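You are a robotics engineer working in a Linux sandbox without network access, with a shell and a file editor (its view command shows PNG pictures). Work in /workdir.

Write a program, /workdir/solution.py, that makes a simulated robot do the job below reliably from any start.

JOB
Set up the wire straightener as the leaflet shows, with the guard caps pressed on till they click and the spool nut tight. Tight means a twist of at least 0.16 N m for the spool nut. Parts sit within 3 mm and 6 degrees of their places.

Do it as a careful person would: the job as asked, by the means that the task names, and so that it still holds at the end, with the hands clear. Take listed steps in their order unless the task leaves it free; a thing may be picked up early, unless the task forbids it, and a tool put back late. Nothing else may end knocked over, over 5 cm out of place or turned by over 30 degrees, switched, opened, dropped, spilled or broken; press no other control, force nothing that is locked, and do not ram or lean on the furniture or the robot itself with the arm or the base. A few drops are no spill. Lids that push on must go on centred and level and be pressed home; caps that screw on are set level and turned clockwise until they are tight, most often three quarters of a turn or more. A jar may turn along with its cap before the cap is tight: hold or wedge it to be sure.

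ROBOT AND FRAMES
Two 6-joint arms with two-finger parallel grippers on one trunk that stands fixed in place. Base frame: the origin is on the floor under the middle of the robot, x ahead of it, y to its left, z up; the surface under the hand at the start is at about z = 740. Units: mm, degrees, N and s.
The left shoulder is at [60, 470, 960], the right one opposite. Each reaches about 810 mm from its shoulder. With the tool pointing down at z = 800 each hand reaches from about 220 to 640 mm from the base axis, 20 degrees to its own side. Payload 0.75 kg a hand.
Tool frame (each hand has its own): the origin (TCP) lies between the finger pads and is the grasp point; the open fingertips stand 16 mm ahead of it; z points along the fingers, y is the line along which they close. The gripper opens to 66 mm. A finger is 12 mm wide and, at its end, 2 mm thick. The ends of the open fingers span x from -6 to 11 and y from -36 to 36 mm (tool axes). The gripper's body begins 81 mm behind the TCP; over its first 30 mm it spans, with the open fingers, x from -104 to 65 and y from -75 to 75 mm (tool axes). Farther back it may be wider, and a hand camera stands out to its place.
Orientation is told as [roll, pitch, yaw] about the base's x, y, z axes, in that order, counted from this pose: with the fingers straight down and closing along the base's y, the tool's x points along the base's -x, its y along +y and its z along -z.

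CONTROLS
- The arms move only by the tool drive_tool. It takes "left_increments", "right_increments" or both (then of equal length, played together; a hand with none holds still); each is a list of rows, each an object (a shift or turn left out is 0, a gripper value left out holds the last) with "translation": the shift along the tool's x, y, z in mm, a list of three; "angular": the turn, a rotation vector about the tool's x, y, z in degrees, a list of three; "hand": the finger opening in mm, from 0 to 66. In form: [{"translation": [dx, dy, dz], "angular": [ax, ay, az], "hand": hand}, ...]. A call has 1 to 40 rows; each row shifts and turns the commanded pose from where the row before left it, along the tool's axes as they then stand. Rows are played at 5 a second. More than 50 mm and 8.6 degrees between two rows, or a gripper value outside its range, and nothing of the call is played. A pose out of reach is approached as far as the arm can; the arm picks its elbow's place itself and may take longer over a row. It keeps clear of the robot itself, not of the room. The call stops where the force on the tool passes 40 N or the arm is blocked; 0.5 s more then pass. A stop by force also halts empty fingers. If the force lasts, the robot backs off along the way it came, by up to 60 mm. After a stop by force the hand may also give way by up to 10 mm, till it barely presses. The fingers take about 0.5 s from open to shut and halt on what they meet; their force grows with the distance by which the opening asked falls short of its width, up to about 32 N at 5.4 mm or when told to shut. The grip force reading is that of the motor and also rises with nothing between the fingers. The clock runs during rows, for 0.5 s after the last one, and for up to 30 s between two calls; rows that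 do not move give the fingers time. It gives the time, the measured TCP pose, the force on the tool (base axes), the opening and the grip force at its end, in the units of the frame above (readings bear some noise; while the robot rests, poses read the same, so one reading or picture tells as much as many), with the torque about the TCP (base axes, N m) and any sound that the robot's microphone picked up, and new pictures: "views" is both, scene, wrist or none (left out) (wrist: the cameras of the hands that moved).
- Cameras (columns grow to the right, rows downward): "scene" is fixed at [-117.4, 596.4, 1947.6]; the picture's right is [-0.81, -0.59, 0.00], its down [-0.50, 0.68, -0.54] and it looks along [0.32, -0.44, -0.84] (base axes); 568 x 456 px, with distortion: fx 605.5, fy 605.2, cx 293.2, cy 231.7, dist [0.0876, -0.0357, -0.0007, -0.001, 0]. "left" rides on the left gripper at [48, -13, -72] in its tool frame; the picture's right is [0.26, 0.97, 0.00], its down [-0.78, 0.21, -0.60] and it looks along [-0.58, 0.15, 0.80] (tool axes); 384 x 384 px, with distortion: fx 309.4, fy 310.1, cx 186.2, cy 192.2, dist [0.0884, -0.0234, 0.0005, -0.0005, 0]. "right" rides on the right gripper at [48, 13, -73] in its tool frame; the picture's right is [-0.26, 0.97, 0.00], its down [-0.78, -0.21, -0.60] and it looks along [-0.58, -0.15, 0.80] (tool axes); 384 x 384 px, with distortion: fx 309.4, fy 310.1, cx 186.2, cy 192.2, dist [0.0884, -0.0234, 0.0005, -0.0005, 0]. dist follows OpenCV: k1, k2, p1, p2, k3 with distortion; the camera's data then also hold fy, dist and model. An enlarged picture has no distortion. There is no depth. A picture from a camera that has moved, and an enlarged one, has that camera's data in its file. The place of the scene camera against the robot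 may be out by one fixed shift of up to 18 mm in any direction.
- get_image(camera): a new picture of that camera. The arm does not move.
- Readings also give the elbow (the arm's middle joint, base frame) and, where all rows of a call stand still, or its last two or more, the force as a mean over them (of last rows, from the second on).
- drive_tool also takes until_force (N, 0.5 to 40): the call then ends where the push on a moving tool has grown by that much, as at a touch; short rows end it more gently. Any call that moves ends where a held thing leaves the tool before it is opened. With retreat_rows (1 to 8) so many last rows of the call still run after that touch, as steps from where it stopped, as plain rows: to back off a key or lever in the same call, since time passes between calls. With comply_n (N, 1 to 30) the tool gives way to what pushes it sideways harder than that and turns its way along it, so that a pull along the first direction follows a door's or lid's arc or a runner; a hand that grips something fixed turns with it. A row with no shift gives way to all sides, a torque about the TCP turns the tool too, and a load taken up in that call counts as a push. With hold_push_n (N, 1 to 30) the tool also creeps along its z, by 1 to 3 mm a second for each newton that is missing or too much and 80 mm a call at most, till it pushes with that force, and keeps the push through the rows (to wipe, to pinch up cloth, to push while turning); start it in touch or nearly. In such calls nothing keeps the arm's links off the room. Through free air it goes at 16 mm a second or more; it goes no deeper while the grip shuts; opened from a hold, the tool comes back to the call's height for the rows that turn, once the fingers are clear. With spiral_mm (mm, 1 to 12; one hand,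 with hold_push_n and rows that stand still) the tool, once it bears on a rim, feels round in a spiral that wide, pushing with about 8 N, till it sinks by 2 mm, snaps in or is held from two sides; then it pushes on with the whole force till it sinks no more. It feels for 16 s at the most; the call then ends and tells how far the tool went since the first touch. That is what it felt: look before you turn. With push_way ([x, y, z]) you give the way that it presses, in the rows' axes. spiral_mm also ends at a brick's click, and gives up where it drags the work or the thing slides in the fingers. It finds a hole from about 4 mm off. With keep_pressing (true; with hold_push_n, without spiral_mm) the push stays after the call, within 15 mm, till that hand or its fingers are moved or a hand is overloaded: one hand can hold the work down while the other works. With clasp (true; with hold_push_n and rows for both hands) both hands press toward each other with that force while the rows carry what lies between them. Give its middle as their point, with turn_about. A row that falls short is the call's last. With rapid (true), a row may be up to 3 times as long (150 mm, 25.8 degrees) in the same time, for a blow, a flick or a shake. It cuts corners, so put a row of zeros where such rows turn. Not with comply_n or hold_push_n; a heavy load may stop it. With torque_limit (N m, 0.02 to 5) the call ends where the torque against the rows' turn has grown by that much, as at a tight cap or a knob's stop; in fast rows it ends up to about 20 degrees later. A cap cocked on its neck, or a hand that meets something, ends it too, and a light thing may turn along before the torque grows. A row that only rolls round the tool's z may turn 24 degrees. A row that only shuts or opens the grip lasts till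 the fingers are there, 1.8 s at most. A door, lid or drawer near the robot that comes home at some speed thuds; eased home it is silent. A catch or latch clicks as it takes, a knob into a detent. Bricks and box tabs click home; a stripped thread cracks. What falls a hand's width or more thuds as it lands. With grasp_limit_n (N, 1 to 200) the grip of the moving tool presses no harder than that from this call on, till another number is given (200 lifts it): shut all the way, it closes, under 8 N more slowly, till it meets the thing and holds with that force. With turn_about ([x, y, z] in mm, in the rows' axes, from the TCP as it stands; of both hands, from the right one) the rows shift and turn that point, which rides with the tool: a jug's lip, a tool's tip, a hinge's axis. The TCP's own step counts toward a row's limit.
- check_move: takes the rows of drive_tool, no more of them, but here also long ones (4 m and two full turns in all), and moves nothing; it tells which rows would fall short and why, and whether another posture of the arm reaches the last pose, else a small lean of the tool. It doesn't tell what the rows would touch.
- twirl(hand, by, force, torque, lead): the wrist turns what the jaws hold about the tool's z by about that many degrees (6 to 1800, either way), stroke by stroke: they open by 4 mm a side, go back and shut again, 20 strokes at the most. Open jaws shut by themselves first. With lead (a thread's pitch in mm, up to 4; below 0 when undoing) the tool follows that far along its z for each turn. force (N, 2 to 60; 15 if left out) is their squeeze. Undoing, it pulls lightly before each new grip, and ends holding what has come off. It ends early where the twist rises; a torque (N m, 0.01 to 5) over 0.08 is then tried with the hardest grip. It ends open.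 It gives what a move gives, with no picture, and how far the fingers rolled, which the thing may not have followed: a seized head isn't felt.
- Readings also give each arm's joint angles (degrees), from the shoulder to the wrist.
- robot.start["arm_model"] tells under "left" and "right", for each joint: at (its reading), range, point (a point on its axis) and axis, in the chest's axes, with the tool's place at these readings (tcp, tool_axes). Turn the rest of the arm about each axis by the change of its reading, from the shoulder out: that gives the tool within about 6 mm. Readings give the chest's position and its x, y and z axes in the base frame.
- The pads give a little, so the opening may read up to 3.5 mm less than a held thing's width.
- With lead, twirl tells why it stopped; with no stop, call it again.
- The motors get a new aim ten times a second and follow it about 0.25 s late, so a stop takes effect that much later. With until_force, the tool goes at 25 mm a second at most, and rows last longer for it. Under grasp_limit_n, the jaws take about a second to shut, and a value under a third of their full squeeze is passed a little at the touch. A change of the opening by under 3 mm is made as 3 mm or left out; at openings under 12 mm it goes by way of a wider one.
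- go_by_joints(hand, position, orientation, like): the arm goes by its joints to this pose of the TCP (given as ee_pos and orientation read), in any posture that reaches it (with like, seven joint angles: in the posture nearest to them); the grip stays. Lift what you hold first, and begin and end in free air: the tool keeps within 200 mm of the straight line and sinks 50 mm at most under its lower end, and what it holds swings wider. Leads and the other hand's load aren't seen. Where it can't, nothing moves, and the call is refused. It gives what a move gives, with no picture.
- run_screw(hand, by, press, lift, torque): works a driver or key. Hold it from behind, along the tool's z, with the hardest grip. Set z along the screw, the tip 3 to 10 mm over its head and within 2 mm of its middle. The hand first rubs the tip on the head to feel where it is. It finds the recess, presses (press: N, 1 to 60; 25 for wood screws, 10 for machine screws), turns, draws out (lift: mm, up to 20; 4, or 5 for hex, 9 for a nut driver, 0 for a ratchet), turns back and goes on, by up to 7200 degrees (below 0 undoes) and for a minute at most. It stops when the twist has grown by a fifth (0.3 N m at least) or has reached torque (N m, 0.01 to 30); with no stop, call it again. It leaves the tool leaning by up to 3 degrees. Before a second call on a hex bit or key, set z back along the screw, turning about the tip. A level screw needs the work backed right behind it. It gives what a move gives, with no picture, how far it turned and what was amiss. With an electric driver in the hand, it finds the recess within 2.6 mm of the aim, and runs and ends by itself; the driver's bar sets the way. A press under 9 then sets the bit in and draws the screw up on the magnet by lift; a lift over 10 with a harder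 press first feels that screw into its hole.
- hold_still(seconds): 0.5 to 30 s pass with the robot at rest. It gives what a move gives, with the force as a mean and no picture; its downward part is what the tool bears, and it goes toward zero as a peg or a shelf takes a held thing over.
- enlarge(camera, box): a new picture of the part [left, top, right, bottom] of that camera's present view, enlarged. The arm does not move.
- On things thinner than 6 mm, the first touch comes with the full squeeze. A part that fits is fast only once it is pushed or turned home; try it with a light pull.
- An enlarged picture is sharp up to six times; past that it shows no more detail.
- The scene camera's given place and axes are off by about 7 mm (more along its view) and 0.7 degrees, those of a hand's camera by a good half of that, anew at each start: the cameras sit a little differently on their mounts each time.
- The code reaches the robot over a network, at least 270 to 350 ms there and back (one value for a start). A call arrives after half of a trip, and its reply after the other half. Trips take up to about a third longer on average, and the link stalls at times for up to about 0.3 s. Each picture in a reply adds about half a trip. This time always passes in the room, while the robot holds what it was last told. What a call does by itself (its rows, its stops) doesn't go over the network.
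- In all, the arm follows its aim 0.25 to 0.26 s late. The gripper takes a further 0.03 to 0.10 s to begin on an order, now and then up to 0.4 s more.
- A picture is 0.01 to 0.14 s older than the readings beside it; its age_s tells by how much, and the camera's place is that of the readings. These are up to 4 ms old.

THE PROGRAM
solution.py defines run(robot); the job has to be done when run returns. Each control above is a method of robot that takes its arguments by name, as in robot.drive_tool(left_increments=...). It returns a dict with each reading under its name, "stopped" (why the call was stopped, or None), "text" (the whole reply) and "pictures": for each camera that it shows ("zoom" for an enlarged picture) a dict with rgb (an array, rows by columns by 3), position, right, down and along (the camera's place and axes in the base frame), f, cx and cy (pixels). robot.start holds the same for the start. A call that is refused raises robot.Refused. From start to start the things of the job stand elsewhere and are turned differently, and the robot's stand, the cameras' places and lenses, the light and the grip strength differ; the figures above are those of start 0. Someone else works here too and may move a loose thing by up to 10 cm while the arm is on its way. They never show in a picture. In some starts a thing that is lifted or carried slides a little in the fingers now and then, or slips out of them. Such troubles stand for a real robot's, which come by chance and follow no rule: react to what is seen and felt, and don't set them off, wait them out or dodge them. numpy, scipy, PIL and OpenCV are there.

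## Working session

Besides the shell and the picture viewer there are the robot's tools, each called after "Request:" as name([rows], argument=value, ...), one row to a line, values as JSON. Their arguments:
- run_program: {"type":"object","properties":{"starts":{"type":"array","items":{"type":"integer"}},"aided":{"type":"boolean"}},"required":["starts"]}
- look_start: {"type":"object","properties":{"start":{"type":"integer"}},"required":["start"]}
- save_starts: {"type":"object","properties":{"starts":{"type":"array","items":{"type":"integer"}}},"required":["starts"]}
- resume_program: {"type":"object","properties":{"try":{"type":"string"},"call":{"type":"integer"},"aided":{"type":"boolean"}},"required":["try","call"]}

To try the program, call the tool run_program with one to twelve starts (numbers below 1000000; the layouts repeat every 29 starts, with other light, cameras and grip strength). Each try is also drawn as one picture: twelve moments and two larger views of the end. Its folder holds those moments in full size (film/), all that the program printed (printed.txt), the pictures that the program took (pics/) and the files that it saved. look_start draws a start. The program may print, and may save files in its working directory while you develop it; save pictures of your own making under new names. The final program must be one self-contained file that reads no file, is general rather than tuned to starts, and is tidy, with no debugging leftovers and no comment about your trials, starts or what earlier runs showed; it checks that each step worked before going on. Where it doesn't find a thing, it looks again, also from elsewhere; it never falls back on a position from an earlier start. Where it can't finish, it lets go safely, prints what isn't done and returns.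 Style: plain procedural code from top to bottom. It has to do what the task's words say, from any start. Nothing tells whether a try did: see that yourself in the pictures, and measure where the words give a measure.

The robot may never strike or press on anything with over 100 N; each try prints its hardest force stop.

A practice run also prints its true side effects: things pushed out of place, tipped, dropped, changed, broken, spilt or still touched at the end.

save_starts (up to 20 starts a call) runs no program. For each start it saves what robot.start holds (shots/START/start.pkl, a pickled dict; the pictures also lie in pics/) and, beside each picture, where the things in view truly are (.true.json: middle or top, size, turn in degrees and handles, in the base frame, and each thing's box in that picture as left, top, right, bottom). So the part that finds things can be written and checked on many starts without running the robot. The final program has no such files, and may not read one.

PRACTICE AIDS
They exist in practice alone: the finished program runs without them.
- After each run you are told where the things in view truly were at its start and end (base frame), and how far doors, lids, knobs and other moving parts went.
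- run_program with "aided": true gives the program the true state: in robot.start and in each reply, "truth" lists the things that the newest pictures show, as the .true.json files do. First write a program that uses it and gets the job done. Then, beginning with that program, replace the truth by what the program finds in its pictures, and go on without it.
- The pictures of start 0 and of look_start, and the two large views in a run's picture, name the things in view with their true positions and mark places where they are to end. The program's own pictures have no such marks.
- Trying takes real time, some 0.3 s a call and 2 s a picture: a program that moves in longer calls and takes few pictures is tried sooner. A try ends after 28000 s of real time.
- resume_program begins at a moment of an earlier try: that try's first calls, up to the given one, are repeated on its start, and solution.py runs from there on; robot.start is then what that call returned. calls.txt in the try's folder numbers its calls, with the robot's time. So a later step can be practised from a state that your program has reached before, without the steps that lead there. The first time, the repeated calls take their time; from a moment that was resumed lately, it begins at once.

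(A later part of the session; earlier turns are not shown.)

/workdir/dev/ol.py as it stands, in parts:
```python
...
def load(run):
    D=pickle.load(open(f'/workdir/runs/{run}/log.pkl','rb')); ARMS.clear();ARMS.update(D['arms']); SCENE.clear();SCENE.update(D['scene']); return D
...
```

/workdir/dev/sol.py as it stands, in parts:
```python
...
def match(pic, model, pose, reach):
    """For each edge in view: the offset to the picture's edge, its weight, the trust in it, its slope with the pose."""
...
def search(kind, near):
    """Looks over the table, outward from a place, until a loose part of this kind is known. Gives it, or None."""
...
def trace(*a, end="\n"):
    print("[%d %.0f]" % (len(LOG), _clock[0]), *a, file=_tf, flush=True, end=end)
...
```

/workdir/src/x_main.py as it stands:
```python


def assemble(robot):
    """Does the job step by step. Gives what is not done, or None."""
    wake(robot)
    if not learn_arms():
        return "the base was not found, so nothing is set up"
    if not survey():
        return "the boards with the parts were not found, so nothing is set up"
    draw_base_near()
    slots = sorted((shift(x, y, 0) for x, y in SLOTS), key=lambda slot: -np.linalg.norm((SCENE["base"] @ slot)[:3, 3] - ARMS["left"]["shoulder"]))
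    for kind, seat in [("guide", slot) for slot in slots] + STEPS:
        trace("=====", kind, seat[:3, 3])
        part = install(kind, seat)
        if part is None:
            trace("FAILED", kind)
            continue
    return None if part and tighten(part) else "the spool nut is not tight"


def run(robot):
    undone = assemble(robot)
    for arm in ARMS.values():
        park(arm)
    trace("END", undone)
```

```bash
cd /workdir; sort -k4 -n tmp/mem.txt | tail -1; cat > dev/sm.py <<'E'
import sys,glob,re
for f in sorted(glob.glob('/workdir/runs/%s_*/trace.txt'%sys.argv[1])):
    out=[];cur=None
    for l in open(f):
        m=re.match(r'\[(\d+) (\d+)\] (.*)',l)
        if not m: out.append(l.strip()[:100]); continue
        t=m[3]
        if t.startswith('====='): out.append('|'+t.split()[1][:4]+'@'+m[1]+':')
        elif t.startswith('plan'): out.append(t.split()[1][0]+('%.0f'%float(t.split()[2]))+('' if 'seat' in t else '~'))
        elif t.startswith('feel') and not t.startswith('feel 0 '): out.append('w')
        elif t.startswith(('NO PLAN','FAILED','STOPPED','SHORT','UNWORK','put aside','NUT','END','HEARD pop','HEARD thud','drag ','tight','strokes','real','better')) or t.startswith('HEARD') and 'snap' not in t:
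            out.append('<'+(t[:22] if not t.startswith('STOPPED') else 'STOP '+re.sub(r'.*\): the ','',t)[:10])+'>')
        elif t.startswith('held') and float(t.split()[2])<.66: out.append('h'+t.split()[1]+':'+t.split()[2])
        elif t.startswith('placed') and float(t.split()[2])<.6: out.append('p'+t.split()[1]+':'+t.split()[2])
        elif t.startswith('examine') and float(re.search(r' (-?\d\.\d\d) ',t)[1])<.85: out.append('e'+t.split()[1]+':'+re.search(r' (-?\d\.\d\d) ',t)[1])
        elif t.startswith('base') and float(t.split()[2])<.58: out.append('b'+t.split()[1]+':'+t.split()[2])
        elif t.startswith('spot') and int(m[1])>60: out.append('S')
    s=' '.join(out); s=re.sub(r'(w )+',lambda m:'w%d '%(len(m[0])//2),s); s=re.sub(r'(<[^>]*> )\1+',lambda m:m[1][:-1]+'x%d '%(len(m[0])//len(m[1])),s)
    print(f.split('/')[3][4:],s)
E
python dev/sm.py 017
```

```text
23:55:52 Mem: 3984 1700 2259 13 254 2283 0.07 0.21 0.62 1/167 11729
start32 <better place 15.8 (np.> <drag right [104 -18  2> <STOP held thing> S <drag right [104 -18  2> <STOP held thing> S <drag right [104 -18  2> <STOP held thing> S <drag right [104 -18  2> S |guid@139: l17 r9 w5 |guid@184: l6 h65:0.65 |bras@203: e69:0.26 r10 |bras@229: r10 |bras@250: r10 w1 |nylo@277: r10 |nylo@298: r9 |guar@317: <NO PLAN>x7 <FAILED guard> |cap@338: l9 |cap@357: l16~ r8 |ring@395: l7 |spoo@416: l9 |nut@436: l6 <strokes left 252 tilt > <STOP torque gre> <STOP held thing> <STOP torque gre>x7 <STOP held thing> <STOP torque gre>x3 <END the spool nut is n> <real 2236>
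start35 <better place 1.3 False> |guid@91: l34~ e51:0.84 r17 h52:0.62 w5 h54:0.55 |guid@142: l7 w2 |bras@167: r22~ r12 |bras@202: e70:0.22 r8 w1 |bras@224: r7 |nylo@251: r9 |nylo@269: r9 |guar@293: r14 |cap@319: e101:0.79 l11 w2 |cap@344: l12 w1 |ring@364: l9 |spoo@386: l5 w1 |nut@407: l9 <strokes left 120 tilt > <tight [0.61] [0.11, 0.> <END None> <real 2055>
start37 <better place 0.0 False> |guid@89: l15 r8 w1 |guid@134: l6 |bras@155: r7 |bras@177: r7 w2 |bras@199: r13 |nylo@221: r8 |nylo@241: r9 |guar@260: r6 |cap@280: l30~ l16 |cap@311: l12 <STOP force on t>x2 <put aside 3.0794957798> <SHORT w1 1 (row1 1: the > <SHORT w1 2 (row1 2: the > <SHORT w1 4 (row1 4: the > r7 |ring@382: l7 w3 |spoo@414: l5 |nut@441: l5 <strokes left 252 tilt > <STOP torque gre>x14 <END the spool nut is n> <real 2547>
start38 <better place 5.1 (np.f> <drag right [104 -18  2> S <drag right [-125    0 > <STOP held thing> S <drag right [-125    0 > <STOP held thing> S <drag right [-125    0 > <STOP held thing> S |guid@145: l17 h56:0.63 r9 w4 |guid@197: l7 |bras@217: r12 |bras@239: r7 w2 |bras@264: r7 |nylo@287: r8 |nylo@306: r8 |guar@326: r6 |cap@347: l8 <put aside 1.5746654354> l8 |cap@387: l14~ r7 |ring@419: l8 w2 |spoo@448: l5 w1 |nut@472: l6 w1 <strokes left 252 tilt > <STOP torque gre> <tight [0.41] [0.13, 0.> <END None> <real 2051>
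start46 <better place 66.7 (np.> <drag left [104 -18  24> |guid@91: <NO PLAN>x7 <FAILED guide> |guid@103: l12 w2 |bras@127: r11 |bras@150: r12 w2 |bras@175: r14 w1 |nylo@202: r12 |nylo@224: r16 w2 |guar@249: <NO PLAN>x7 <FAILED guard> |cap@270: l30~ l18 |cap@304: l32~ r19 |ring@341: l12 |spoo@365: e117:0.43 l7 |nut@393: l7 <strokes right 252 tilt> <STOP torque gre> <tight [0.33, 0.52] [0.> <END None> <real 1892>
start50 <better place 0.0 False> |guid@90: l16 r9 w10 <put aside 2.0869793715> r7 |guid@173: l6 |bras@194: e69:0.56 r6 |bras@219: r6 |bras@237: r6 |nylo@258: r8 w2 |nylo@281: r7 |guar@304: r6 |cap@323: l7 w1 |cap@347: e105:0.80 l10 w4 |ring@391: l8 w2 |spoo@416: l5 w1 |nut@438: l6 <strokes left 252 tilt > <STOP torque gre> <tight [0.42] [0.0, -0.> <END None> <real 1959>
start52 <better place 0.3 False> |guid@89: l15 h48:0.57 r7 |guid@129: l7 h58:0.58 |bras@149: r13 w2 |bras@176: r7 |bras@194: r9 h73:0.63 w2 |nylo@217: r16 |nylo@242: r9 |guar@261: r9 w1 |cap@284: l22 h93:0.59 <UNWORKABLE [-32.  68. > <put aside inf> l11 w1 |cap@325: l14~ r7 |ring@364: l8 |spoo@384: l6 |nut@405: l7 w5 <strokes left 252 tilt > <STOP torque gre>x14 <END the spool nut is n> <real 2549>
start56 <better place 4.5 (np.f> <drag left [-125    0  > S <drag left [104 -18  24> S <drag left [-125    0  > S <drag left [-125    0  > S |guid@142: l6 w2 |guid@168: l6 |bras@188: r10 |bras@211: e71:0.33 r9 <STOP held thing> r8 w2 |bras@253: r7 |nylo@274: r11 |nylo@298: r10 |guar@316: r8 b100:0.49 S S S <put aside inf> r9 |cap@377: l28~ l14 w1 |cap@415: e121:0.77 l8 |ring@434: l10 |spoo@457: l6 w1 |nut@483: l6 <strokes left 108 tilt > b139:0.00 b141:0.00 b143:0.00 b145:0.00 <STOP torque gre> b147:0.00 <STOP torque gre>x3 b153:0.00 <STOP torque gre> b155:0.00 <STOP torque gre> b157:0.00 <STOP torque gre>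 b159:0.00 <STOP held thing> b161:0.37 p162:0.28 <END the spool nut is n> <real 2572>
```

```bash
cd /workdir && for s in 37 56; do echo; grep -v -E " base " runs/017_start$s/trace.txt | cut -c1-100 | awk '/strokes/{n++} n>=1' | sed 's/STOPPED drive_tool stopped in//; s/the torque grew.*/TQ/' | paste -sd' ' | cut -c1-3300; done; python - <<'E'
import pickle
d=pickle.load(open('/workdir/shots/0/start.pkl','rb'))
print(d['arm_model']['right']['range'])
E
```

```text
[464 868] strokes left 252 tilt 0 [468 872] placed 128 0.77 [-0.9 -0.2 10.5 -0.   0.   0. ] [476 894] stroke [0.09 0.   0.08] 27.5 [-0.7 -0.9 -0.4] None [485 925] stroke [0.09 0.12 0.01] 25.9 [-1.4 -0.9  0.4] None [495 953] stroke [-0.02  0.1   0.07] 27.8 [-1.6 -1.2  0.3] None [501 963] placed 130 0.77 [-0.1  0.2  8.2  0.3 -0.1 -0. ] [509 988] stroke [0.04 0.   0.01] 25.9 [ 0.5 -1.  -0.8] None [518 1015] stroke [0.08 0.09 0.1 ] 27.8 [ 0.6 -1.3  0. ] None [527 1043] stroke [0.   0.05 0.06] 25.9 [-0.  -1.5 -0.1] None [533 1053] placed 132 0.78 [-0.6 -0.3  5.7  0.1 -0.1  0. ] [541 1077] stroke [ 0.12 -0.01  0.01] 27.8 [ 0.2 -1.  -1.3] None [550 1103] stroke [0.1  0.07 0.1 ] 25.9 [-1.1 -0.9 -0.3] None [559 1129]  row 27 (left hand): TQ [559 1129] stroke [0.01 0.07 0.06] 27.8 [ 3.6 -3.2  0.5] None [567 1137] placed 134 0.84 [-1.3 -0.5  2.5 -0.2  1.4  0. ] [575 1153]  row 4 (left hand): TQ [575 1153] stroke [0.06 0.15 0.17] 26.2 [ 6.2  3.9 -0.1] None [583 1164] placed 136 0.84 [-0.8 -0.8  2.9 -0.2  1.3 -0. ] [590 1178]  row 5 (left hand): TQ [590 1178] stroke [0.23 0.17 0.09] 26.2 [ 6.4  4.2 -1. ] None [598 1190] placed 138 0.83 [-1.  -0.2  3.1 -0.2  1.3 -0. ] [605 1204]  row 5 (left hand): TQ [605 1204] stroke [0.25 0.19 0.  ] 26.2 [ 7.9  6.8 -0.5] None [613 1215] placed 140 0.84 [-1.2 -0.4  2.5 -0.4  1.2 -0. ] [620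 1229]  row 5 (left hand): TQ [620 1229] stroke [0.28 0.14 0.14] 25.9 [ 8.7  7.2 -0.7] None [628 1241] placed 142 0.84 [-0.9 -0.   3.  -0.1  1.1  0. ] [635 1255]  row 4 (left hand): TQ [635 1255] stroke [0.27 0.07 0.12] 25.9 [ 7.2  5.7 -0.6] None [643 1266] placed 144 0.84 [-0.9 -0.3  3.2 -0.5  1.  -0. ] [651 1281]  row 4 (left hand): TQ [651 1281] stroke [ 0.26  0.24 -0.1 ] 25.9 [ 7.7  6.3 -0.3] None [659 1292] placed 146 0.84 [-1.4 -0.2  2.6 -0.2  1.1  0. ] [666 1306]  row 5 (left hand): TQ [666 1306] stroke [0.25 0.1  0.04] 25.9 [6.1 4.1 0. ] None [674 1318] placed 148 0.83 [-0.8 -0.5  3.3 -0.4  1.1  0. ] [681 1332]  row 5 (left hand): TQ [681 1332] stroke [0.28 0.21 0.01] 25.9 [ 8.4  7.3 -0.9] None [689 1343] placed 150 0.84 [-0.8 -0.3  3.3 -0.2  1.5 -0. ] [696 1357]  row 4 (left hand): TQ [696 1357] stroke [ 0.15  0.21 -0.01] 25.9 [ 6.7  5.9 -0.8] None [704 1368] placed 152 0.82 [-1.  -0.3  3.3 -0.5  1.2  0. ] [712 1383]  row 5 (left hand): TQ [712 1383] stroke [0.28 0.14 0.18] 26.2 [8.  6.2 0.4] None [720 1395] placed 154 0.83 [-1.  -0.3  3.3 -0.5  1.1 -0. ] [727 1409]  row 4 (left hand): TQ [727 1409] stroke [0.2  0.11 0.05] 26.2 [ 6.7  5.7 -0.9] None [735 1420] placed 156 0.82 [-0.7 -0.3  3.  -0.3  1.3  0. ] [743 1436]  row 4 (left hand): TQ [743 1436] stroke [ 0.19  0.11 -0.07] 25.9 [ 6.5  5.7 -0.6] None [751 1447] placed 158 0.84 [-1.7 -0.7  1.3 -0.5  1.1  0. ] [758 1461]  row 5 (left hand): TQ [758 1461] stroke [0.16 0.27 0.18] 26.2 [ 7.4  5.7 -0.3] None [764 1471] END the spool nut is not tight [764 1471] real 2547

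[504 954] strokes left 108 tilt 24 [508 959] placed 140 0.78 [-0.5  0.   8.6 -1.   0.   0. ] [517 976] stroke [0.07 0.12 0.12] 26.0 [-0.2  0.4 -0.7] None [526 994] stroke [0.19 0.1  0.1 ] 27.9 [-0.3  0.1 -1.5] None [533 1010] stroke [0.11 0.09 0.14] 26.0 [-0.3 -0.4  1.3] None [540 1026] stroke [0.17 0.13 0.15] 27.9 [-0.2 -1.1 -0.6] None [547 1042] stroke [0.15 0.11 0.12] 26.0 [ 0.  -1.8  0.6] None [554 1057] stroke [0.13 0.14 0.06] 27.9 [-0.1 -0.4 -0.2] None [561 1072] stroke [0.11 0.1  0.14] 26.0 [-0.2 -1.5  0.4] None [567 1081] placed 142 0.74 [-0.2 -0.4  6.5 -1.1 -0.7 -0. ] [576 1098] stroke [0.15 0.08 0.08] 27.7 [0.5 0.2 1.3] None [583 1114] stroke [0.1  0.15 0.12] 26.0 [0.1 0.3 0.3] None [591 1130] stroke [0.09 0.18 0.11] 27.9 [0.3 1.3 1.3] None [598 1146] stroke [0.16 0.13 0.14] 26.0 [ 0.1 -1.   0.7] None [605 1162] stroke [0.16 0.13 0.1 ] 27.9 [ 0.1 -0.6  0.4] None [612 1177] stroke [0.14 0.11 0.1 ] 26.0 [-0.4 -0.6  0.8] None [619 1193] stroke [0.14 0.13 0.1 ] 27.9 [0.2 0.3 0.3] None [625 1202] placed 144 0.73 [-0.6 -0.8  3.5 -0.6 -0.7  0. ] [633 1219] stroke [0.16 0.14 0.09] 26.0 [-0.2 -0.8  0.3] None [642 1237] stroke [0.09 0.1  0.09] 26.0 [-0.   3.  -2.1] None [651 1255] stroke [0.1  0.07 0.08] 28.0 [-0.   0.3 -1.7] None [660 1274] stroke [0.14 0.11 0.11] 26.0 [-0.  -0.5  1.3] None [669 1292] stroke [0.11 0.13 0.12] 27.9 [-0.1 -1.5  0.5] None [675 1300] placed 146 0.72 [-0.7 -0.6  1.1 -0.4 -0.5  0. ] [684 1317]  row 10 (left hand): TQ [684 1317] stroke [0.13 0.11 0.13] 26.3 [-2.9  0.3 -1.5] None [692 1326] placed 148 0.73 [-0.5 -0.9  1.5 -0.6 -1.   0. ] [701 1341]  row 3 (left hand): TQ [701 1341] stroke [0.02 0.03 0.25] 26.3 [-4.8 -3.  -0.9] None [709 1352] placed 150 0.75 [-0.6 -0.7  1.1 -0.7 -0.4  0. ] [716 1364]  row 3 (left hand): TQ [716 1364] stroke [-0.04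  0.06  0.16] 26.2 [-6.1 -3.  -1.8] None [724 1375] placed 152 0.74 [-0.7 -0.7  1.3 -1.1 -0.2 -0. ] [733 1390]  row 3 (left hand): TQ [733 1390] stroke [0.04 0.04 0.26] 26.5 [-1.1 -2.1  0.4] None [741 1400] placed 154 0.73 [-0.9 -0.6  1.2 -0.7 -0.4  0. ] [748 1412]  row 3 (left hand): TQ [748 1412] stroke [0.02 0.04 0.29] 26.5 [-3.3 -2.4 -0.6] None [756 1423] placed 156 0.74 [-0.8 -0.4  1.3 -1.  -0.1 -0. ] [765 1438]  row 3 (left hand): TQ [765 1438] stroke [0.03 0.08 0.21] 26.3 [-0.2 -1.8  3. ] None [773 1448] placed 158 0.72 [-0.4 -0.3  1.4 -1.1 -0.6  0. ] [780 1461]  row 3 (left hand): TQ [780 1461] stroke [0.02 0.03 0.01] 26.0 [-4.8 -2.4 -4.5] None [788 1472] placed 160 0.70 [-0.3 -1.1  1.8 -0.1 -1.6  0. ] [795 1486]  row 9 (left hand): the held thing left the tool; the comman [795 1486] stroke [-0.03  0.08  0.3 ] 0.0 [-7.6  4.7 -1.2] None [803 1495] placed 162 0.28 [-0.2  0.5  2.7 -0.7  0.2  0. ] [805 1500] END the spool nut is not tight [805 1500] real 2572
[[-175.0, 175.0], [-104.0, 70.0], [0.0, 0.0], [2.0, 178.0], [-175.0, 175.0], [-105.0, 126.0], [-175.0, 175.0]]
```

```bash
cd /workdir && for s in 32 38 46 56; do grep -E "drag|STOPP|better|spot" runs/017_start$s/trace.txt | awk '/better/{n++} n>=1' | head -16| cut -c1-130 | sed 's/STOPPED drive_tool stopped in//; s/the commanded.*//'; done
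```

```text
[92 175] better place 15.8 (np.float64(2.2), array([-30., -30.,   0.,   0.,   0., -24.]))
[92 175] drag right [104 -18  24] [-81.7  -20.09   0.  ] 4.593597234388722 48
[97 202]  row 9 (right hand): the held thing left the tool; 
[97 202] dragged [37.1  9.4 -3.4] [-2.8 -3.   1.7] 0.0
[104 216] spot 570 5 [ 95. 304.] [np.float64(0.47), np.float64(0.9)]
[104 216] drag right [104 -18  24] [-69.96 -10.21   0.  ] 3.663781151331951 36
[108 228]  row 12 (right hand): the held thing left the tool; 
[108 228] dragged [ 9.7  4.9 -1. ] [-2.4 -1.7 -1.3] 0.0
[115 237] spot 557 -2 [ 95. 309.] [np.float64(0.46), np.float64(0.89)]
[115 237] drag right [104 -18  24] [-50.29   3.73   0.  ] 2.6948654930584475 36
[119 250]  row 11 (right hand): the held thing left the tool; 
[119 250] dragged [-2.1  1.7 -0.3] [-1.2 -1.9  0.2] 0.0
[126 259] spot 544 -8 [ 95. 313.] [np.float64(0.46), np.float64(0.9)]
[126 259] drag right [104 -18  24] [-31.31  14.7    0.  ] 2.4083007176450377 30
[132 272] dragged [ 19.5 -22.3   1. ] [ 27.3  11.9 -11.1] 13.9
[133 275] dragged [ 15.7 -23.8   1. ] [15.6  1.3 -7. ] 13.9
[93 180] better place 5.1 (np.float64(0.8), array([-14., -14.,   0.,   0.,   0., -16.]))
[93 180] drag right [104 -18  24] [-25.39 -40.79   0.  ] 2.3890504315938226 24
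[99 202] dragged [ 7.2 -0.7  3.8] [ 24.8  16.9 -11.3] 13.9
[100 204] dragged [ 4.3 -6.5  4.1] [ 26.   15.2 -10.9] 13.9
[101 206] dragged [ 4.2 -6.6  3.7] [18.3  8.8  1.2] 13.6
[106 213] spot 439 -66 [ 89. 316.] [np.float64(0.45), np.float64(0.97)]
[106 213] drag right [-125    0   24] [-1.98 21.16  0.  ] 1.608870909491658 6
[110 222] dragged [ 9.4 -8.8 -1.8] [ -4.4 -12.6   1.1] 0.0
[111 224]  row 4 (right hand): the held thing left the tool; 
[111 224] dragged [-2.5  3.  -2.7] [-0.2 -1.9  0.1] 0.0
[118 233] spot 439 -65 [ 89. 316.] [np.float64(0.47), np.float64(0.97)]
[118 233] drag right [-125    0   24] [-0.95 21.6   0.  ] 1.6088674324444379 6
[123 243] dragged [  6.1 -13.5  -1.3] [ 1.3 -6.2  0.8] 6.1
[124 246]  row 6 (right hand): the held thing left the tool; 
[124 246] dragged [-9.4  9.6 -1.8] [4.3 8.3 0.3] 0.0
[131 255] spot 438 -65 [ 89. 316.] [np.float64(0.47), np.float64(0.97)]
[91 173] better place 66.7 (np.float64(8.7), array([-30.,  30.,   0.,   0.,   0.,  24.]))
[91 173] drag left [104 -18  24] [-45.35  65.86   0.  ] inf 180
[522 1075]  row 28 (right hand): the torque grew by the amount asked; 
[94 177] better place 4.5 (np.float64(0.8), array([ 30., -30.,   0.,   0.,   0.,   8.]))
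[94 177] drag left [-125    0   24] [-42.48  37.01   0.  ] 3.080144854794953 36
[100 200] dragged [13.4 13.8  4.1] [ 22.6 -13.4 -12.4] 9.8
[101 202] dragged [12.  14.9  4.4] [15.5 -2.1 -8.1] 9.7
[102 205] dragged [11.8 15.1  4.3] [14.8 -3.2  1.2] 9.7
[107 213] spot 459 46 [315.  92.] [np.float64(0.47), np.float64(0.93)]
[107 213] drag left [104 -18  24] [-23.82   1.89   0.  ] 1.7390666879065342 6
[111 223] dragged [19.3  5.8  0.5] [ 19.3 -21.7 -11. ] 13.7
[112 225] dragged [17.5  8.5  0.6] [ 19.3 -14.1 -12.6] 13.7
[113 228] dragged [17.6  8.4  0.5] [-4.1 22.6  6.5] 13.7
[118 236] spot 457 51 [318.  91.] [np.float64(0.49), np.float64(0.95)]
[118 236] drag left [-125    0   24] [-17.48 -11.     0.  ] 2.31970195688614 24
[122 246] dragged [15.1 13.6 -2. ] [ 27.2 -15.7 -12.1] 9.7
[123 248] dragged [12.8 16.3 -1.8] [ 21.3  -4.4 -16.2] 9.8
[124 251] dragged [12.4 17.1 -1.6] [ 16.8  -1.4 -12.7] 9.7
[129 259] spot 456 53 [318.  91.] [np.float64(0.49), np.float64(0.94)]
```

```bash
cd /workdir; ls; wc -l src/*; cat build.sh; cat py; cat tmp/ed.py
```

```text
__pycache__
build.sh
dev
pics
py
runs
shots
solution.py
src
start0
tmp
tools_m.py
   92 src/a_geom.py
  222 src/b_vision.py
  121 src/c_models.py
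  196 src/d_arm.py
  178 src/e_calib.py
  264 src/f_survey.py
  119 src/g_plan.py
  361 src/h_act.py
   82 src/i_base.py
   25 src/x_main.py
   50 src/y_dev.py
 1710 total
#!/bin/bash
# usage: build.sh [main file]
cd /workdir; cat src/[a-w]_*.py ${1:-src/x_main.py} src/y_dev.py > solution.py; cp solution.py dev/sol.py; python -m pyflakes solution.py 2>/dev/null; python -m py_compile solution.py
#!/bin/bash
cd /workdir; rm -f tmp/a.png; PYTHONPATH=$PYTHONPATH:/workdir/dev exec python "$@"
import re
def sub(f,a,b):
    s=open(f).read(); assert s.count(a)==1,(f,a,s.count(a)); open(f,'w').write(s.replace(a,b))
def setfn(f,name,new):
    s=open(f).read(); m=re.search(r'^def %s\(.*?(?=^\S|\Z)'%name,s[s.index('def %s('%name):].replace('\ndef','\ndef'),re.S|re.M) 
    i=s.index('def %s('%name); m=re.search(r'\n\n\n(?=\S)',s[i:]); j=i+m.start()+1 if m else len(s)
    open(f,'w').write(s[:i]+new.strip('\n')+'\n'+s[j:] if new else s[:i]+s[j+2:])
```

```bash
cd /workdir; cat src/a_geom.py src/b_vision.py
```

```text
"""Sets up the wire straightener: guides, rollers, guard, caps, brake ring, spool and nut.

Units are mm, N and radians. A pose is a 4 x 4 matrix in the robot's base frame unless told otherwise.
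"""
import re

import cv2
import numpy as np
from scipy.optimize import least_squares
from scipy.spatial import ConvexHull
from scipy.spatial.transform import Rotation

DEG = np.pi / 180
UP = np.array([0.0, 0.0, 1.0])
TABLE, BOARD, PLATE = 740.0, 749.0, 758.0

ARMS = {}
SCENE = {}


# ---------------------------------------------------------------- geometry

def unit(v):
    v = np.asarray(v, float)
    return v / (np.linalg.norm(v, axis=-1, keepdims=True) + 1e-12)


def frame(rot=np.eye(3), pos=(0, 0, 0)):
    pos = np.asarray(pos, float)
    out = np.zeros(np.broadcast_shapes(rot.shape[:-2], pos.shape[:-1]) + (4, 4))
    out[..., :3, :3], out[..., :3, 3], out[..., 3, 3] = rot, pos, 1
    return out


def shift(x, y, z):
    return frame(pos=(x, y, z))


def spin(axis, angle):
    """Poses that turn about the x, y or z axis (0, 1, 2) by one angle or an array of them."""
    out = np.zeros(np.shape(angle) + (4, 4))
    i, j = (axis + 1) % 3, (axis + 2) % 3
    out[..., axis, axis] = out[..., 3, 3] = 1
    out[..., i, i] = out[..., j, j] = np.cos(angle)
    out[..., j, i], out[..., i, j] = np.sin(angle), -np.sin(angle)
    return out


def turn(vec):
    return cv2.Rodrigues(np.asarray(vec, float))[0]


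def inv(pose):
    return np.linalg.inv(pose)


def carry(pose, pts):
    return np.asarray(pts, float) @ pose[:3, :3].T + pose[:3, 3]


def nudge(pose, step):
    """The pose after a shift and a rotation vector along its own axes."""
    return pose @ frame(turn(step[3:]), step[:3])


def gap(a, b):
    """The step that nudges pose a to pose b."""
    rel = inv(a) @ b
    return np.r_[rel[:3, 3], Rotation.from_matrix(rel[:3, :3]).as_rotvec()]


def heading(vec):
    return np.arctan2(vec[..., 1], vec[..., 0])


def slant(pose):
    """The angle between a pose's z axis and the vertical."""
    return np.arccos(np.clip(pose[..., 2, 2], -1, 1))


def flat_pose(x, y, z, yaw):
    return shift(x, y, z) @ spin(2, yaw)


def levelled(base):
    """A fitted pose of the base, set level on the table."""
    return flat_pose(base[0, 3], base[1, 3], PLATE, heading(base[:, 0]))


def hand_pose(yaw, tilt):
    """The tool at the origin, fingers down and tilted toward the yaw's direction."""
    return spin(2, yaw) @ spin(1, np.pi - tilt)


# ---------------------------------------------------------------- fitting edge models to pictures
# A model is a function of the eye's place in the model's frame. It gives the edges seen from there, a row for each:
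# point (3), direction (3), outward direction (3), colour of the inside against the outside (3, zero for any), weight.

ANY = (0, 0, 0)


def edge_rows(pts, along, outward, tint, weight=1.0):
    n = len(pts)
    return np.hstack([pts] + [np.broadcast_to(v, (n, 3)) for v in (along, outward, tint)] + [np.full((n, 1), weight)])


def line_edge(a, b, outward, tint, step, weight=1.0):
    a, b = np.array(a, float), np.array(b, float)
    n = max(2, int(np.linalg.norm(b - a) / step))
    return edge_rows(a + np.outer((np.arange(n) + 0.5) / n, b - a), unit(b - a), outward, tint, weight)


def circle_edge(centre, radius, n, tint, weight=1.0):
    phi = (np.arange(n) + 0.5) * 2 * np.pi / n
    out = np.c_[np.cos(phi), np.sin(phi), np.zeros(n)]
    return edge_rows(centre + radius * out, np.c_[-out[:, 1], out[:, 0], out[:, 2]], out, tint, weight)


def box_edges(x, y, z, hx, hy, tint, step):
    return [line_edge((x + (a - b) * hx, y + (b + a) * hy, z), (x + (a + b) * hx, y + (b - a) * hy, z), (a, b, 0), tint, step)
            for a, b in ((1, 0), (-1, 0), (0, 1), (0, -1))]


def hidden(pts, eye, drums):
    """Which points the upright drums (x, y, radius, foot, top) hide from the eye."""
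    out = np.zeros(len(pts), bool)
    ray = eye - pts
    rise = np.where(np.abs(ray[:, 2]) < 1e-6, 1e-6, ray[:, 2])
    level = (ray[:, :2] ** 2).sum(1) + 1e-9
    for x, y, radius, foot, top in drums:
        a, b = (foot - pts[:, 2]) / rise, (top - pts[:, 2]) / rise
        low, high = np.maximum(np.minimum(a, b), 0), np.minimum(np.maximum(a, b), 1)
        rel = pts[:, :2] - (x, y)
        nearest = np.clip(-(rel * ray[:, :2]).sum(1) / level, low, high)
        out |= (high > low) & (((rel + nearest[:, None] * ray[:, :2]) ** 2).sum(1) < radius ** 2)
    return out


def lathe_edges(profile, creases, eye, n=64):
    """Edges of a turned part. Its profile (radius, height) runs from the lower bore out, up and in."""
    profile = np.array(profile, float)
    run = np.diff(profile, axis=0)
    face = unit(np.c_[run[:, 1], -run[:, 0]])
    walls = [(a, b) for a, b in zip(profile, profile[1:]) if b[1] - a[1] > 2]
    rows = []
    for j, (radius, z) in enumerate(profile):
        bore = j in (0, len(run))
        ring = circle_edge((0, 0, z), radius, n // 2 if bore else n, (-1, -1, -1) if bore else ANY)
        ray = unit(eye - ring[:, :3])
        ray = np.c_[(ray * ring[:, 6:9]).sum(1), ray[:, 2]]
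        before, after = face[max(j - 1, 0)], face[min(j, len(run) - 1)]
        front = np.c_[ray @ before > 0, ray @ after > 0]
        if bore:
            rows.append(ring[(ray @ before > 0.15) & (radius > 0)])
        elif before[0] * after[1] > before[1] * after[0]:
            out = unit(before + after)
            ring[:, 6:9] = ring[:, 6:9] * out[0] + (0, 0, out[1])
            rows.append(ring[front.sum(1) == 1])
            if j in creases:
                ring[:, 12] = 0.4
                rows.append(ring[front.all(1)])
    far = np.hypot(eye[0], eye[1])
    for a, b in walls:
        for sign in (1, -1) if far > a[0] + 1 else ():
            phi = heading(eye) + sign * np.arccos(a[0] / far)
            out = np.array([np.cos(phi), np.sin(phi), 0])
            rows.append(line_edge(out * a[0] + UP * a[1], out * b[0] + UP * b[1], out, ANY, 8 * profile[:, 0].max() / n))
    rows = np.vstack(rows)
    return rows[~hidden(rows[:, :3], eye, [(0, 0, min(a[0], b[0]) - 0.15, a[1] + 0.05, b[1] - 0.05) for a, b in walls])]


def prism_edges(outline, half, eye, step, tint):
    """Edges of a plate with a convex outline (anticlockwise in x, y) between z = -half and half."""
    outline = np.c_[outline, np.zeros(len(outline))]
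    ahead = np.roll(outline, -1, 0)
    face = unit(np.cross(ahead - outline, UP))
    front = ((eye - outline) * face).sum(1) > 0
    rows = []
    for k, (a, b, out) in enumerate(zip(outline, ahead, face)):
        for sign in (1, -1):
            shown = eye[2] * sign > half
            if shown or front[k]:
                inner = shown and front[k]
                rows.append(line_edge(a + sign * half * UP, b + sign * half * UP, out + sign * UP, ANY if inner else tint, step, 0.3 if inner else 1))
        if front[k] != front[k - 1]:
            rows.append(line_edge(a - half * UP, a + half * UP, out + face[k - 1], tint, step))
    return rows


def picture(rgb, f, centre, camera):
    """A picture made ready for fitting; "free" marks the pixels that nothing near the camera covers."""
    img = np.float32(rgb)
    soft = cv2.GaussianBlur(img, (0, 0), 1.0)
    return {"rgb": img, "f": f, "c": np.array(centre, float), "camera": camera, "free": np.ones(img.shape[:2], np.uint8),
            "gain": 100 / (cv2.GaussianBlur(img.mean(2), (0, 0), 5) + 12),
            "gx": cv2.Sobel(soft, -1, 1, 0, scale=1 / 8), "gy": cv2.Sobel(soft, -1, 0, 1, scale=1 / 8)}


def pixels(pic, pts):
    """The pixels of points given in the camera's frame."""
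    return pts[..., :2] / np.maximum(pts[..., 2:], 1.0) * pic["f"] + pic["c"]


def project(pic, pts):
    return pixels(pic, carry(inv(pic["camera"]), pts))


def ground(pic, uv, height):
    """The points at this height that the pixels show."""
    uv = np.asarray(uv, float)
    ray = np.concatenate([(uv - pic["c"]) / pic["f"], np.ones(uv.shape[:-1] + (1,))], -1) @ pic["camera"][:3, :3].T
    eye = pic["camera"][:3, 3]
    return eye + ray * (height - eye[2]) / np.minimum(ray[..., 2:], -0.02)


def sample(img, uv):
    out = cv2.remap(img, np.float32(uv).reshape(-1, uv.shape[-2], 2), None, cv2.INTER_LINEAR, borderMode=cv2.BORDER_REPLICATE)
    return out.reshape(uv.shape[:-1] + img.shape[2:])


def in_view(pic, uv):
    keep = (uv > 3).all(-1) & (uv < np.array(pic["free"].shape[::-1]) - 4).all(-1)
    keep[keep] = pic["free"][uv[keep, 1].astype(int), uv[keep, 0].astype(int)] > 0
    return keep


def cover(pic, pts, margin):
    """Marks the pixels within the outline of these points as covered."""
    hull = cv2.convexHull(np.int32(np.clip(project(pic, pts), -9000, 9000)))
    cv2.fillConvexPoly(pic["free"], hull, 0)
    cv2.polylines(pic["free"], [hull], True, 0, 2 * int(margin) + 1)


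def view_edges(pic, seen, rows):
    """For a model at the pose "seen" in the camera's frame: which edges are in view, their pixels, their normals."""
    pts = carry(seen, rows[:, :3])
    uv = pixels(pic, pts)
    normal = unit(pixels(pic, pts + 0.1 * rows[:, 3:6] @ seen[:3, :3].T) - uv)[:, ::-1] * (1, -1)
    side = ((pixels(pic, pts + 0.1 * rows[:, 6:9] @ seen[:3, :3].T) - uv) * normal).sum(1)
    return (pts[:, 2] > 20) & in_view(pic, uv), uv, normal * np.where(side < 0, -1, 1)[:, None]


def edge_strength(pic, uv, normal, tint):
    """The contrast across each edge, at pixels uv (edges by places by 2)."""
    step = -(sample(pic["gx"], uv) * normal[:, None, :1] + sample(pic["gy"], uv) * normal[:, None, 1:])
    signed = np.maximum((step * unit(tint)[:, None]).sum(2), 0)
    return np.where(np.abs(tint).sum(1)[:, None] > 0, signed, np.linalg.norm(step, axis=2))


def match(pic, model, pose, reach):
    """For each edge in view: the offset to the picture's edge, its weight, the trust in it, its slope with the pose."""
    seen = inv(pic["camera"]) @ pose
    rows = model(inv(seen)[:3, 3])
    keep, uv, normal = view_edges(pic, seen, rows)
    if not keep.any():
        return np.zeros((0, 9))
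    rows, uv, normal = rows[keep], uv[keep], normal[keep]
    steps = np.arange(-np.ceil(2 * reach + 1), np.ceil(2 * reach + 1) + 0.1, 0.5)
    power = edge_strength(pic, uv[:, None] + steps[:, None] * normal[:, None], normal, rows[:, 9:12]) * sample(pic["gain"], uv[:, None])
    mid = power[:, 1:-1]
    worth = (mid >= power[:, :-2]) * (mid > power[:, 2:]) * mid / (mid + 8) * np.exp(-0.5 * (steps[1:-1] / (1.3 * reach)) ** 2)
    i, k = np.arange(len(rows)), worth.argmax(1) + 1
    wide = cv2.blur(np.float32(power), (3, 1))
    a, b, c = wide[i, k - 1], wide[i, k], wide[i, k + 1]
    offset = steps[k] + 0.5 * np.clip(0.5 * (a - c) / np.minimum(a - 2 * b + c, -1e-6), -1, 1)
    trust = (worth.max(1) > 0) * power[i, k] ** 2 / (power[i, k] ** 2 + 6)
    pts = carry(seen, rows[:, :3])
    slope = np.c_[normal, -(normal * pts[:, :2]).sum(1) / pts[:, 2]] * pic["f"] / pts[:, 2:] @ seen[:3, :3]
    return np.c_[offset, rows[:, 12], trust, slope, np.cross(rows[:, :3], slope)]


def fit(views, pose, spread, reach, prior=None):
    """Fits one pose to (picture, model) pairs. Spread tells how far it may stray from the prior, along its own axes."""
    prior = pose if prior is None else prior
    stiff = np.diag(1 / np.asarray(spread, float) ** 2)
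    for radius in [r for r in (16, 11, 8, 5.5, 4, 2.8, 2) if r < reach] + [1.5, 1.5]:
        found = np.vstack([match(pic, model, pose, radius) for pic, model in views])
        if len(found) < 12:
            return {"pose": prior, "score": 0.0, "count": 0, "info": np.zeros((6, 6))}
        offset, weight, trust, slope = found[:, 0], found[:, 1], found[:, 2], found[:, 3:]
        step = np.zeros(6)
        for width in (1.0, 0.7, 0.5, 0.45):
            pull = slope.T * trust * weight / (1 + ((offset - slope @ step) / (width * radius)) ** 2) ** 2 / (0.5 * radius) ** 2
            step = np.linalg.solve(pull @ slope + stiff, pull @ offset + stiff @ gap(pose, prior))
        pose = nudge(pose, step)
    good = trust * np.exp(-0.5 * ((offset - slope @ step) / 1.2) ** 2)
    return {"pose": pose, "score": good @ weight / weight.sum(), "count": good.sum(), "info": pull @ slope}


def seek(pic, model, pose, reach, twists=(0,), scales=(1,)):
    """Slides, twists and scales a model over the picture to where its edges fit best."""
    seen = inv(pic["camera"]) @ pose
    rows = model(inv(seen)[:3, 3])
    keep = view_edges(pic, seen, rows)[0]
    if keep.sum() < 12:
        return pose
    rows = rows[keep][::max(1, keep.sum() // 120)]
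    pitch = max(1.5, reach / 14)
    blur = {k: cv2.GaussianBlur(pic[k] * (pic["gain"] * pic["free"])[..., None], (0, 0), pitch * 0.7) * pitch for k in ("gx", "gy")}
    line = np.arange(-np.ceil(reach / pitch), np.ceil(reach / pitch) + 1) * pitch
    shifts = np.stack(np.meshgrid(line, line), -1).reshape(-1, 2)
    mid = carry(seen, rows[:, :3].mean(0))
    best, most = seen, -1
    for twist in twists:
        for scale in scales:
            rot = turn(unit(mid) * twist * DEG)
            moved = frame(rot, mid / scale - rot @ mid) @ seen
            _, uv, normal = view_edges(pic, moved, rows)
            power = edge_strength(blur, uv[:, None] + shifts, normal, rows[:, 9:12])
            total = rows[:, 12] @ (power / (power + 8)) * (1 - 0.1 * (shifts ** 2).sum(1) / reach ** 2)
            if total.max() > most:
                aim = unit(np.r_[pixels(pic, mid) + shifts[total.argmax()] - pic["c"], pic["f"]])
                best, most = frame(turn(np.cross(unit(mid), aim))) @ moved, total.max()
    return pic["camera"] @ best
```

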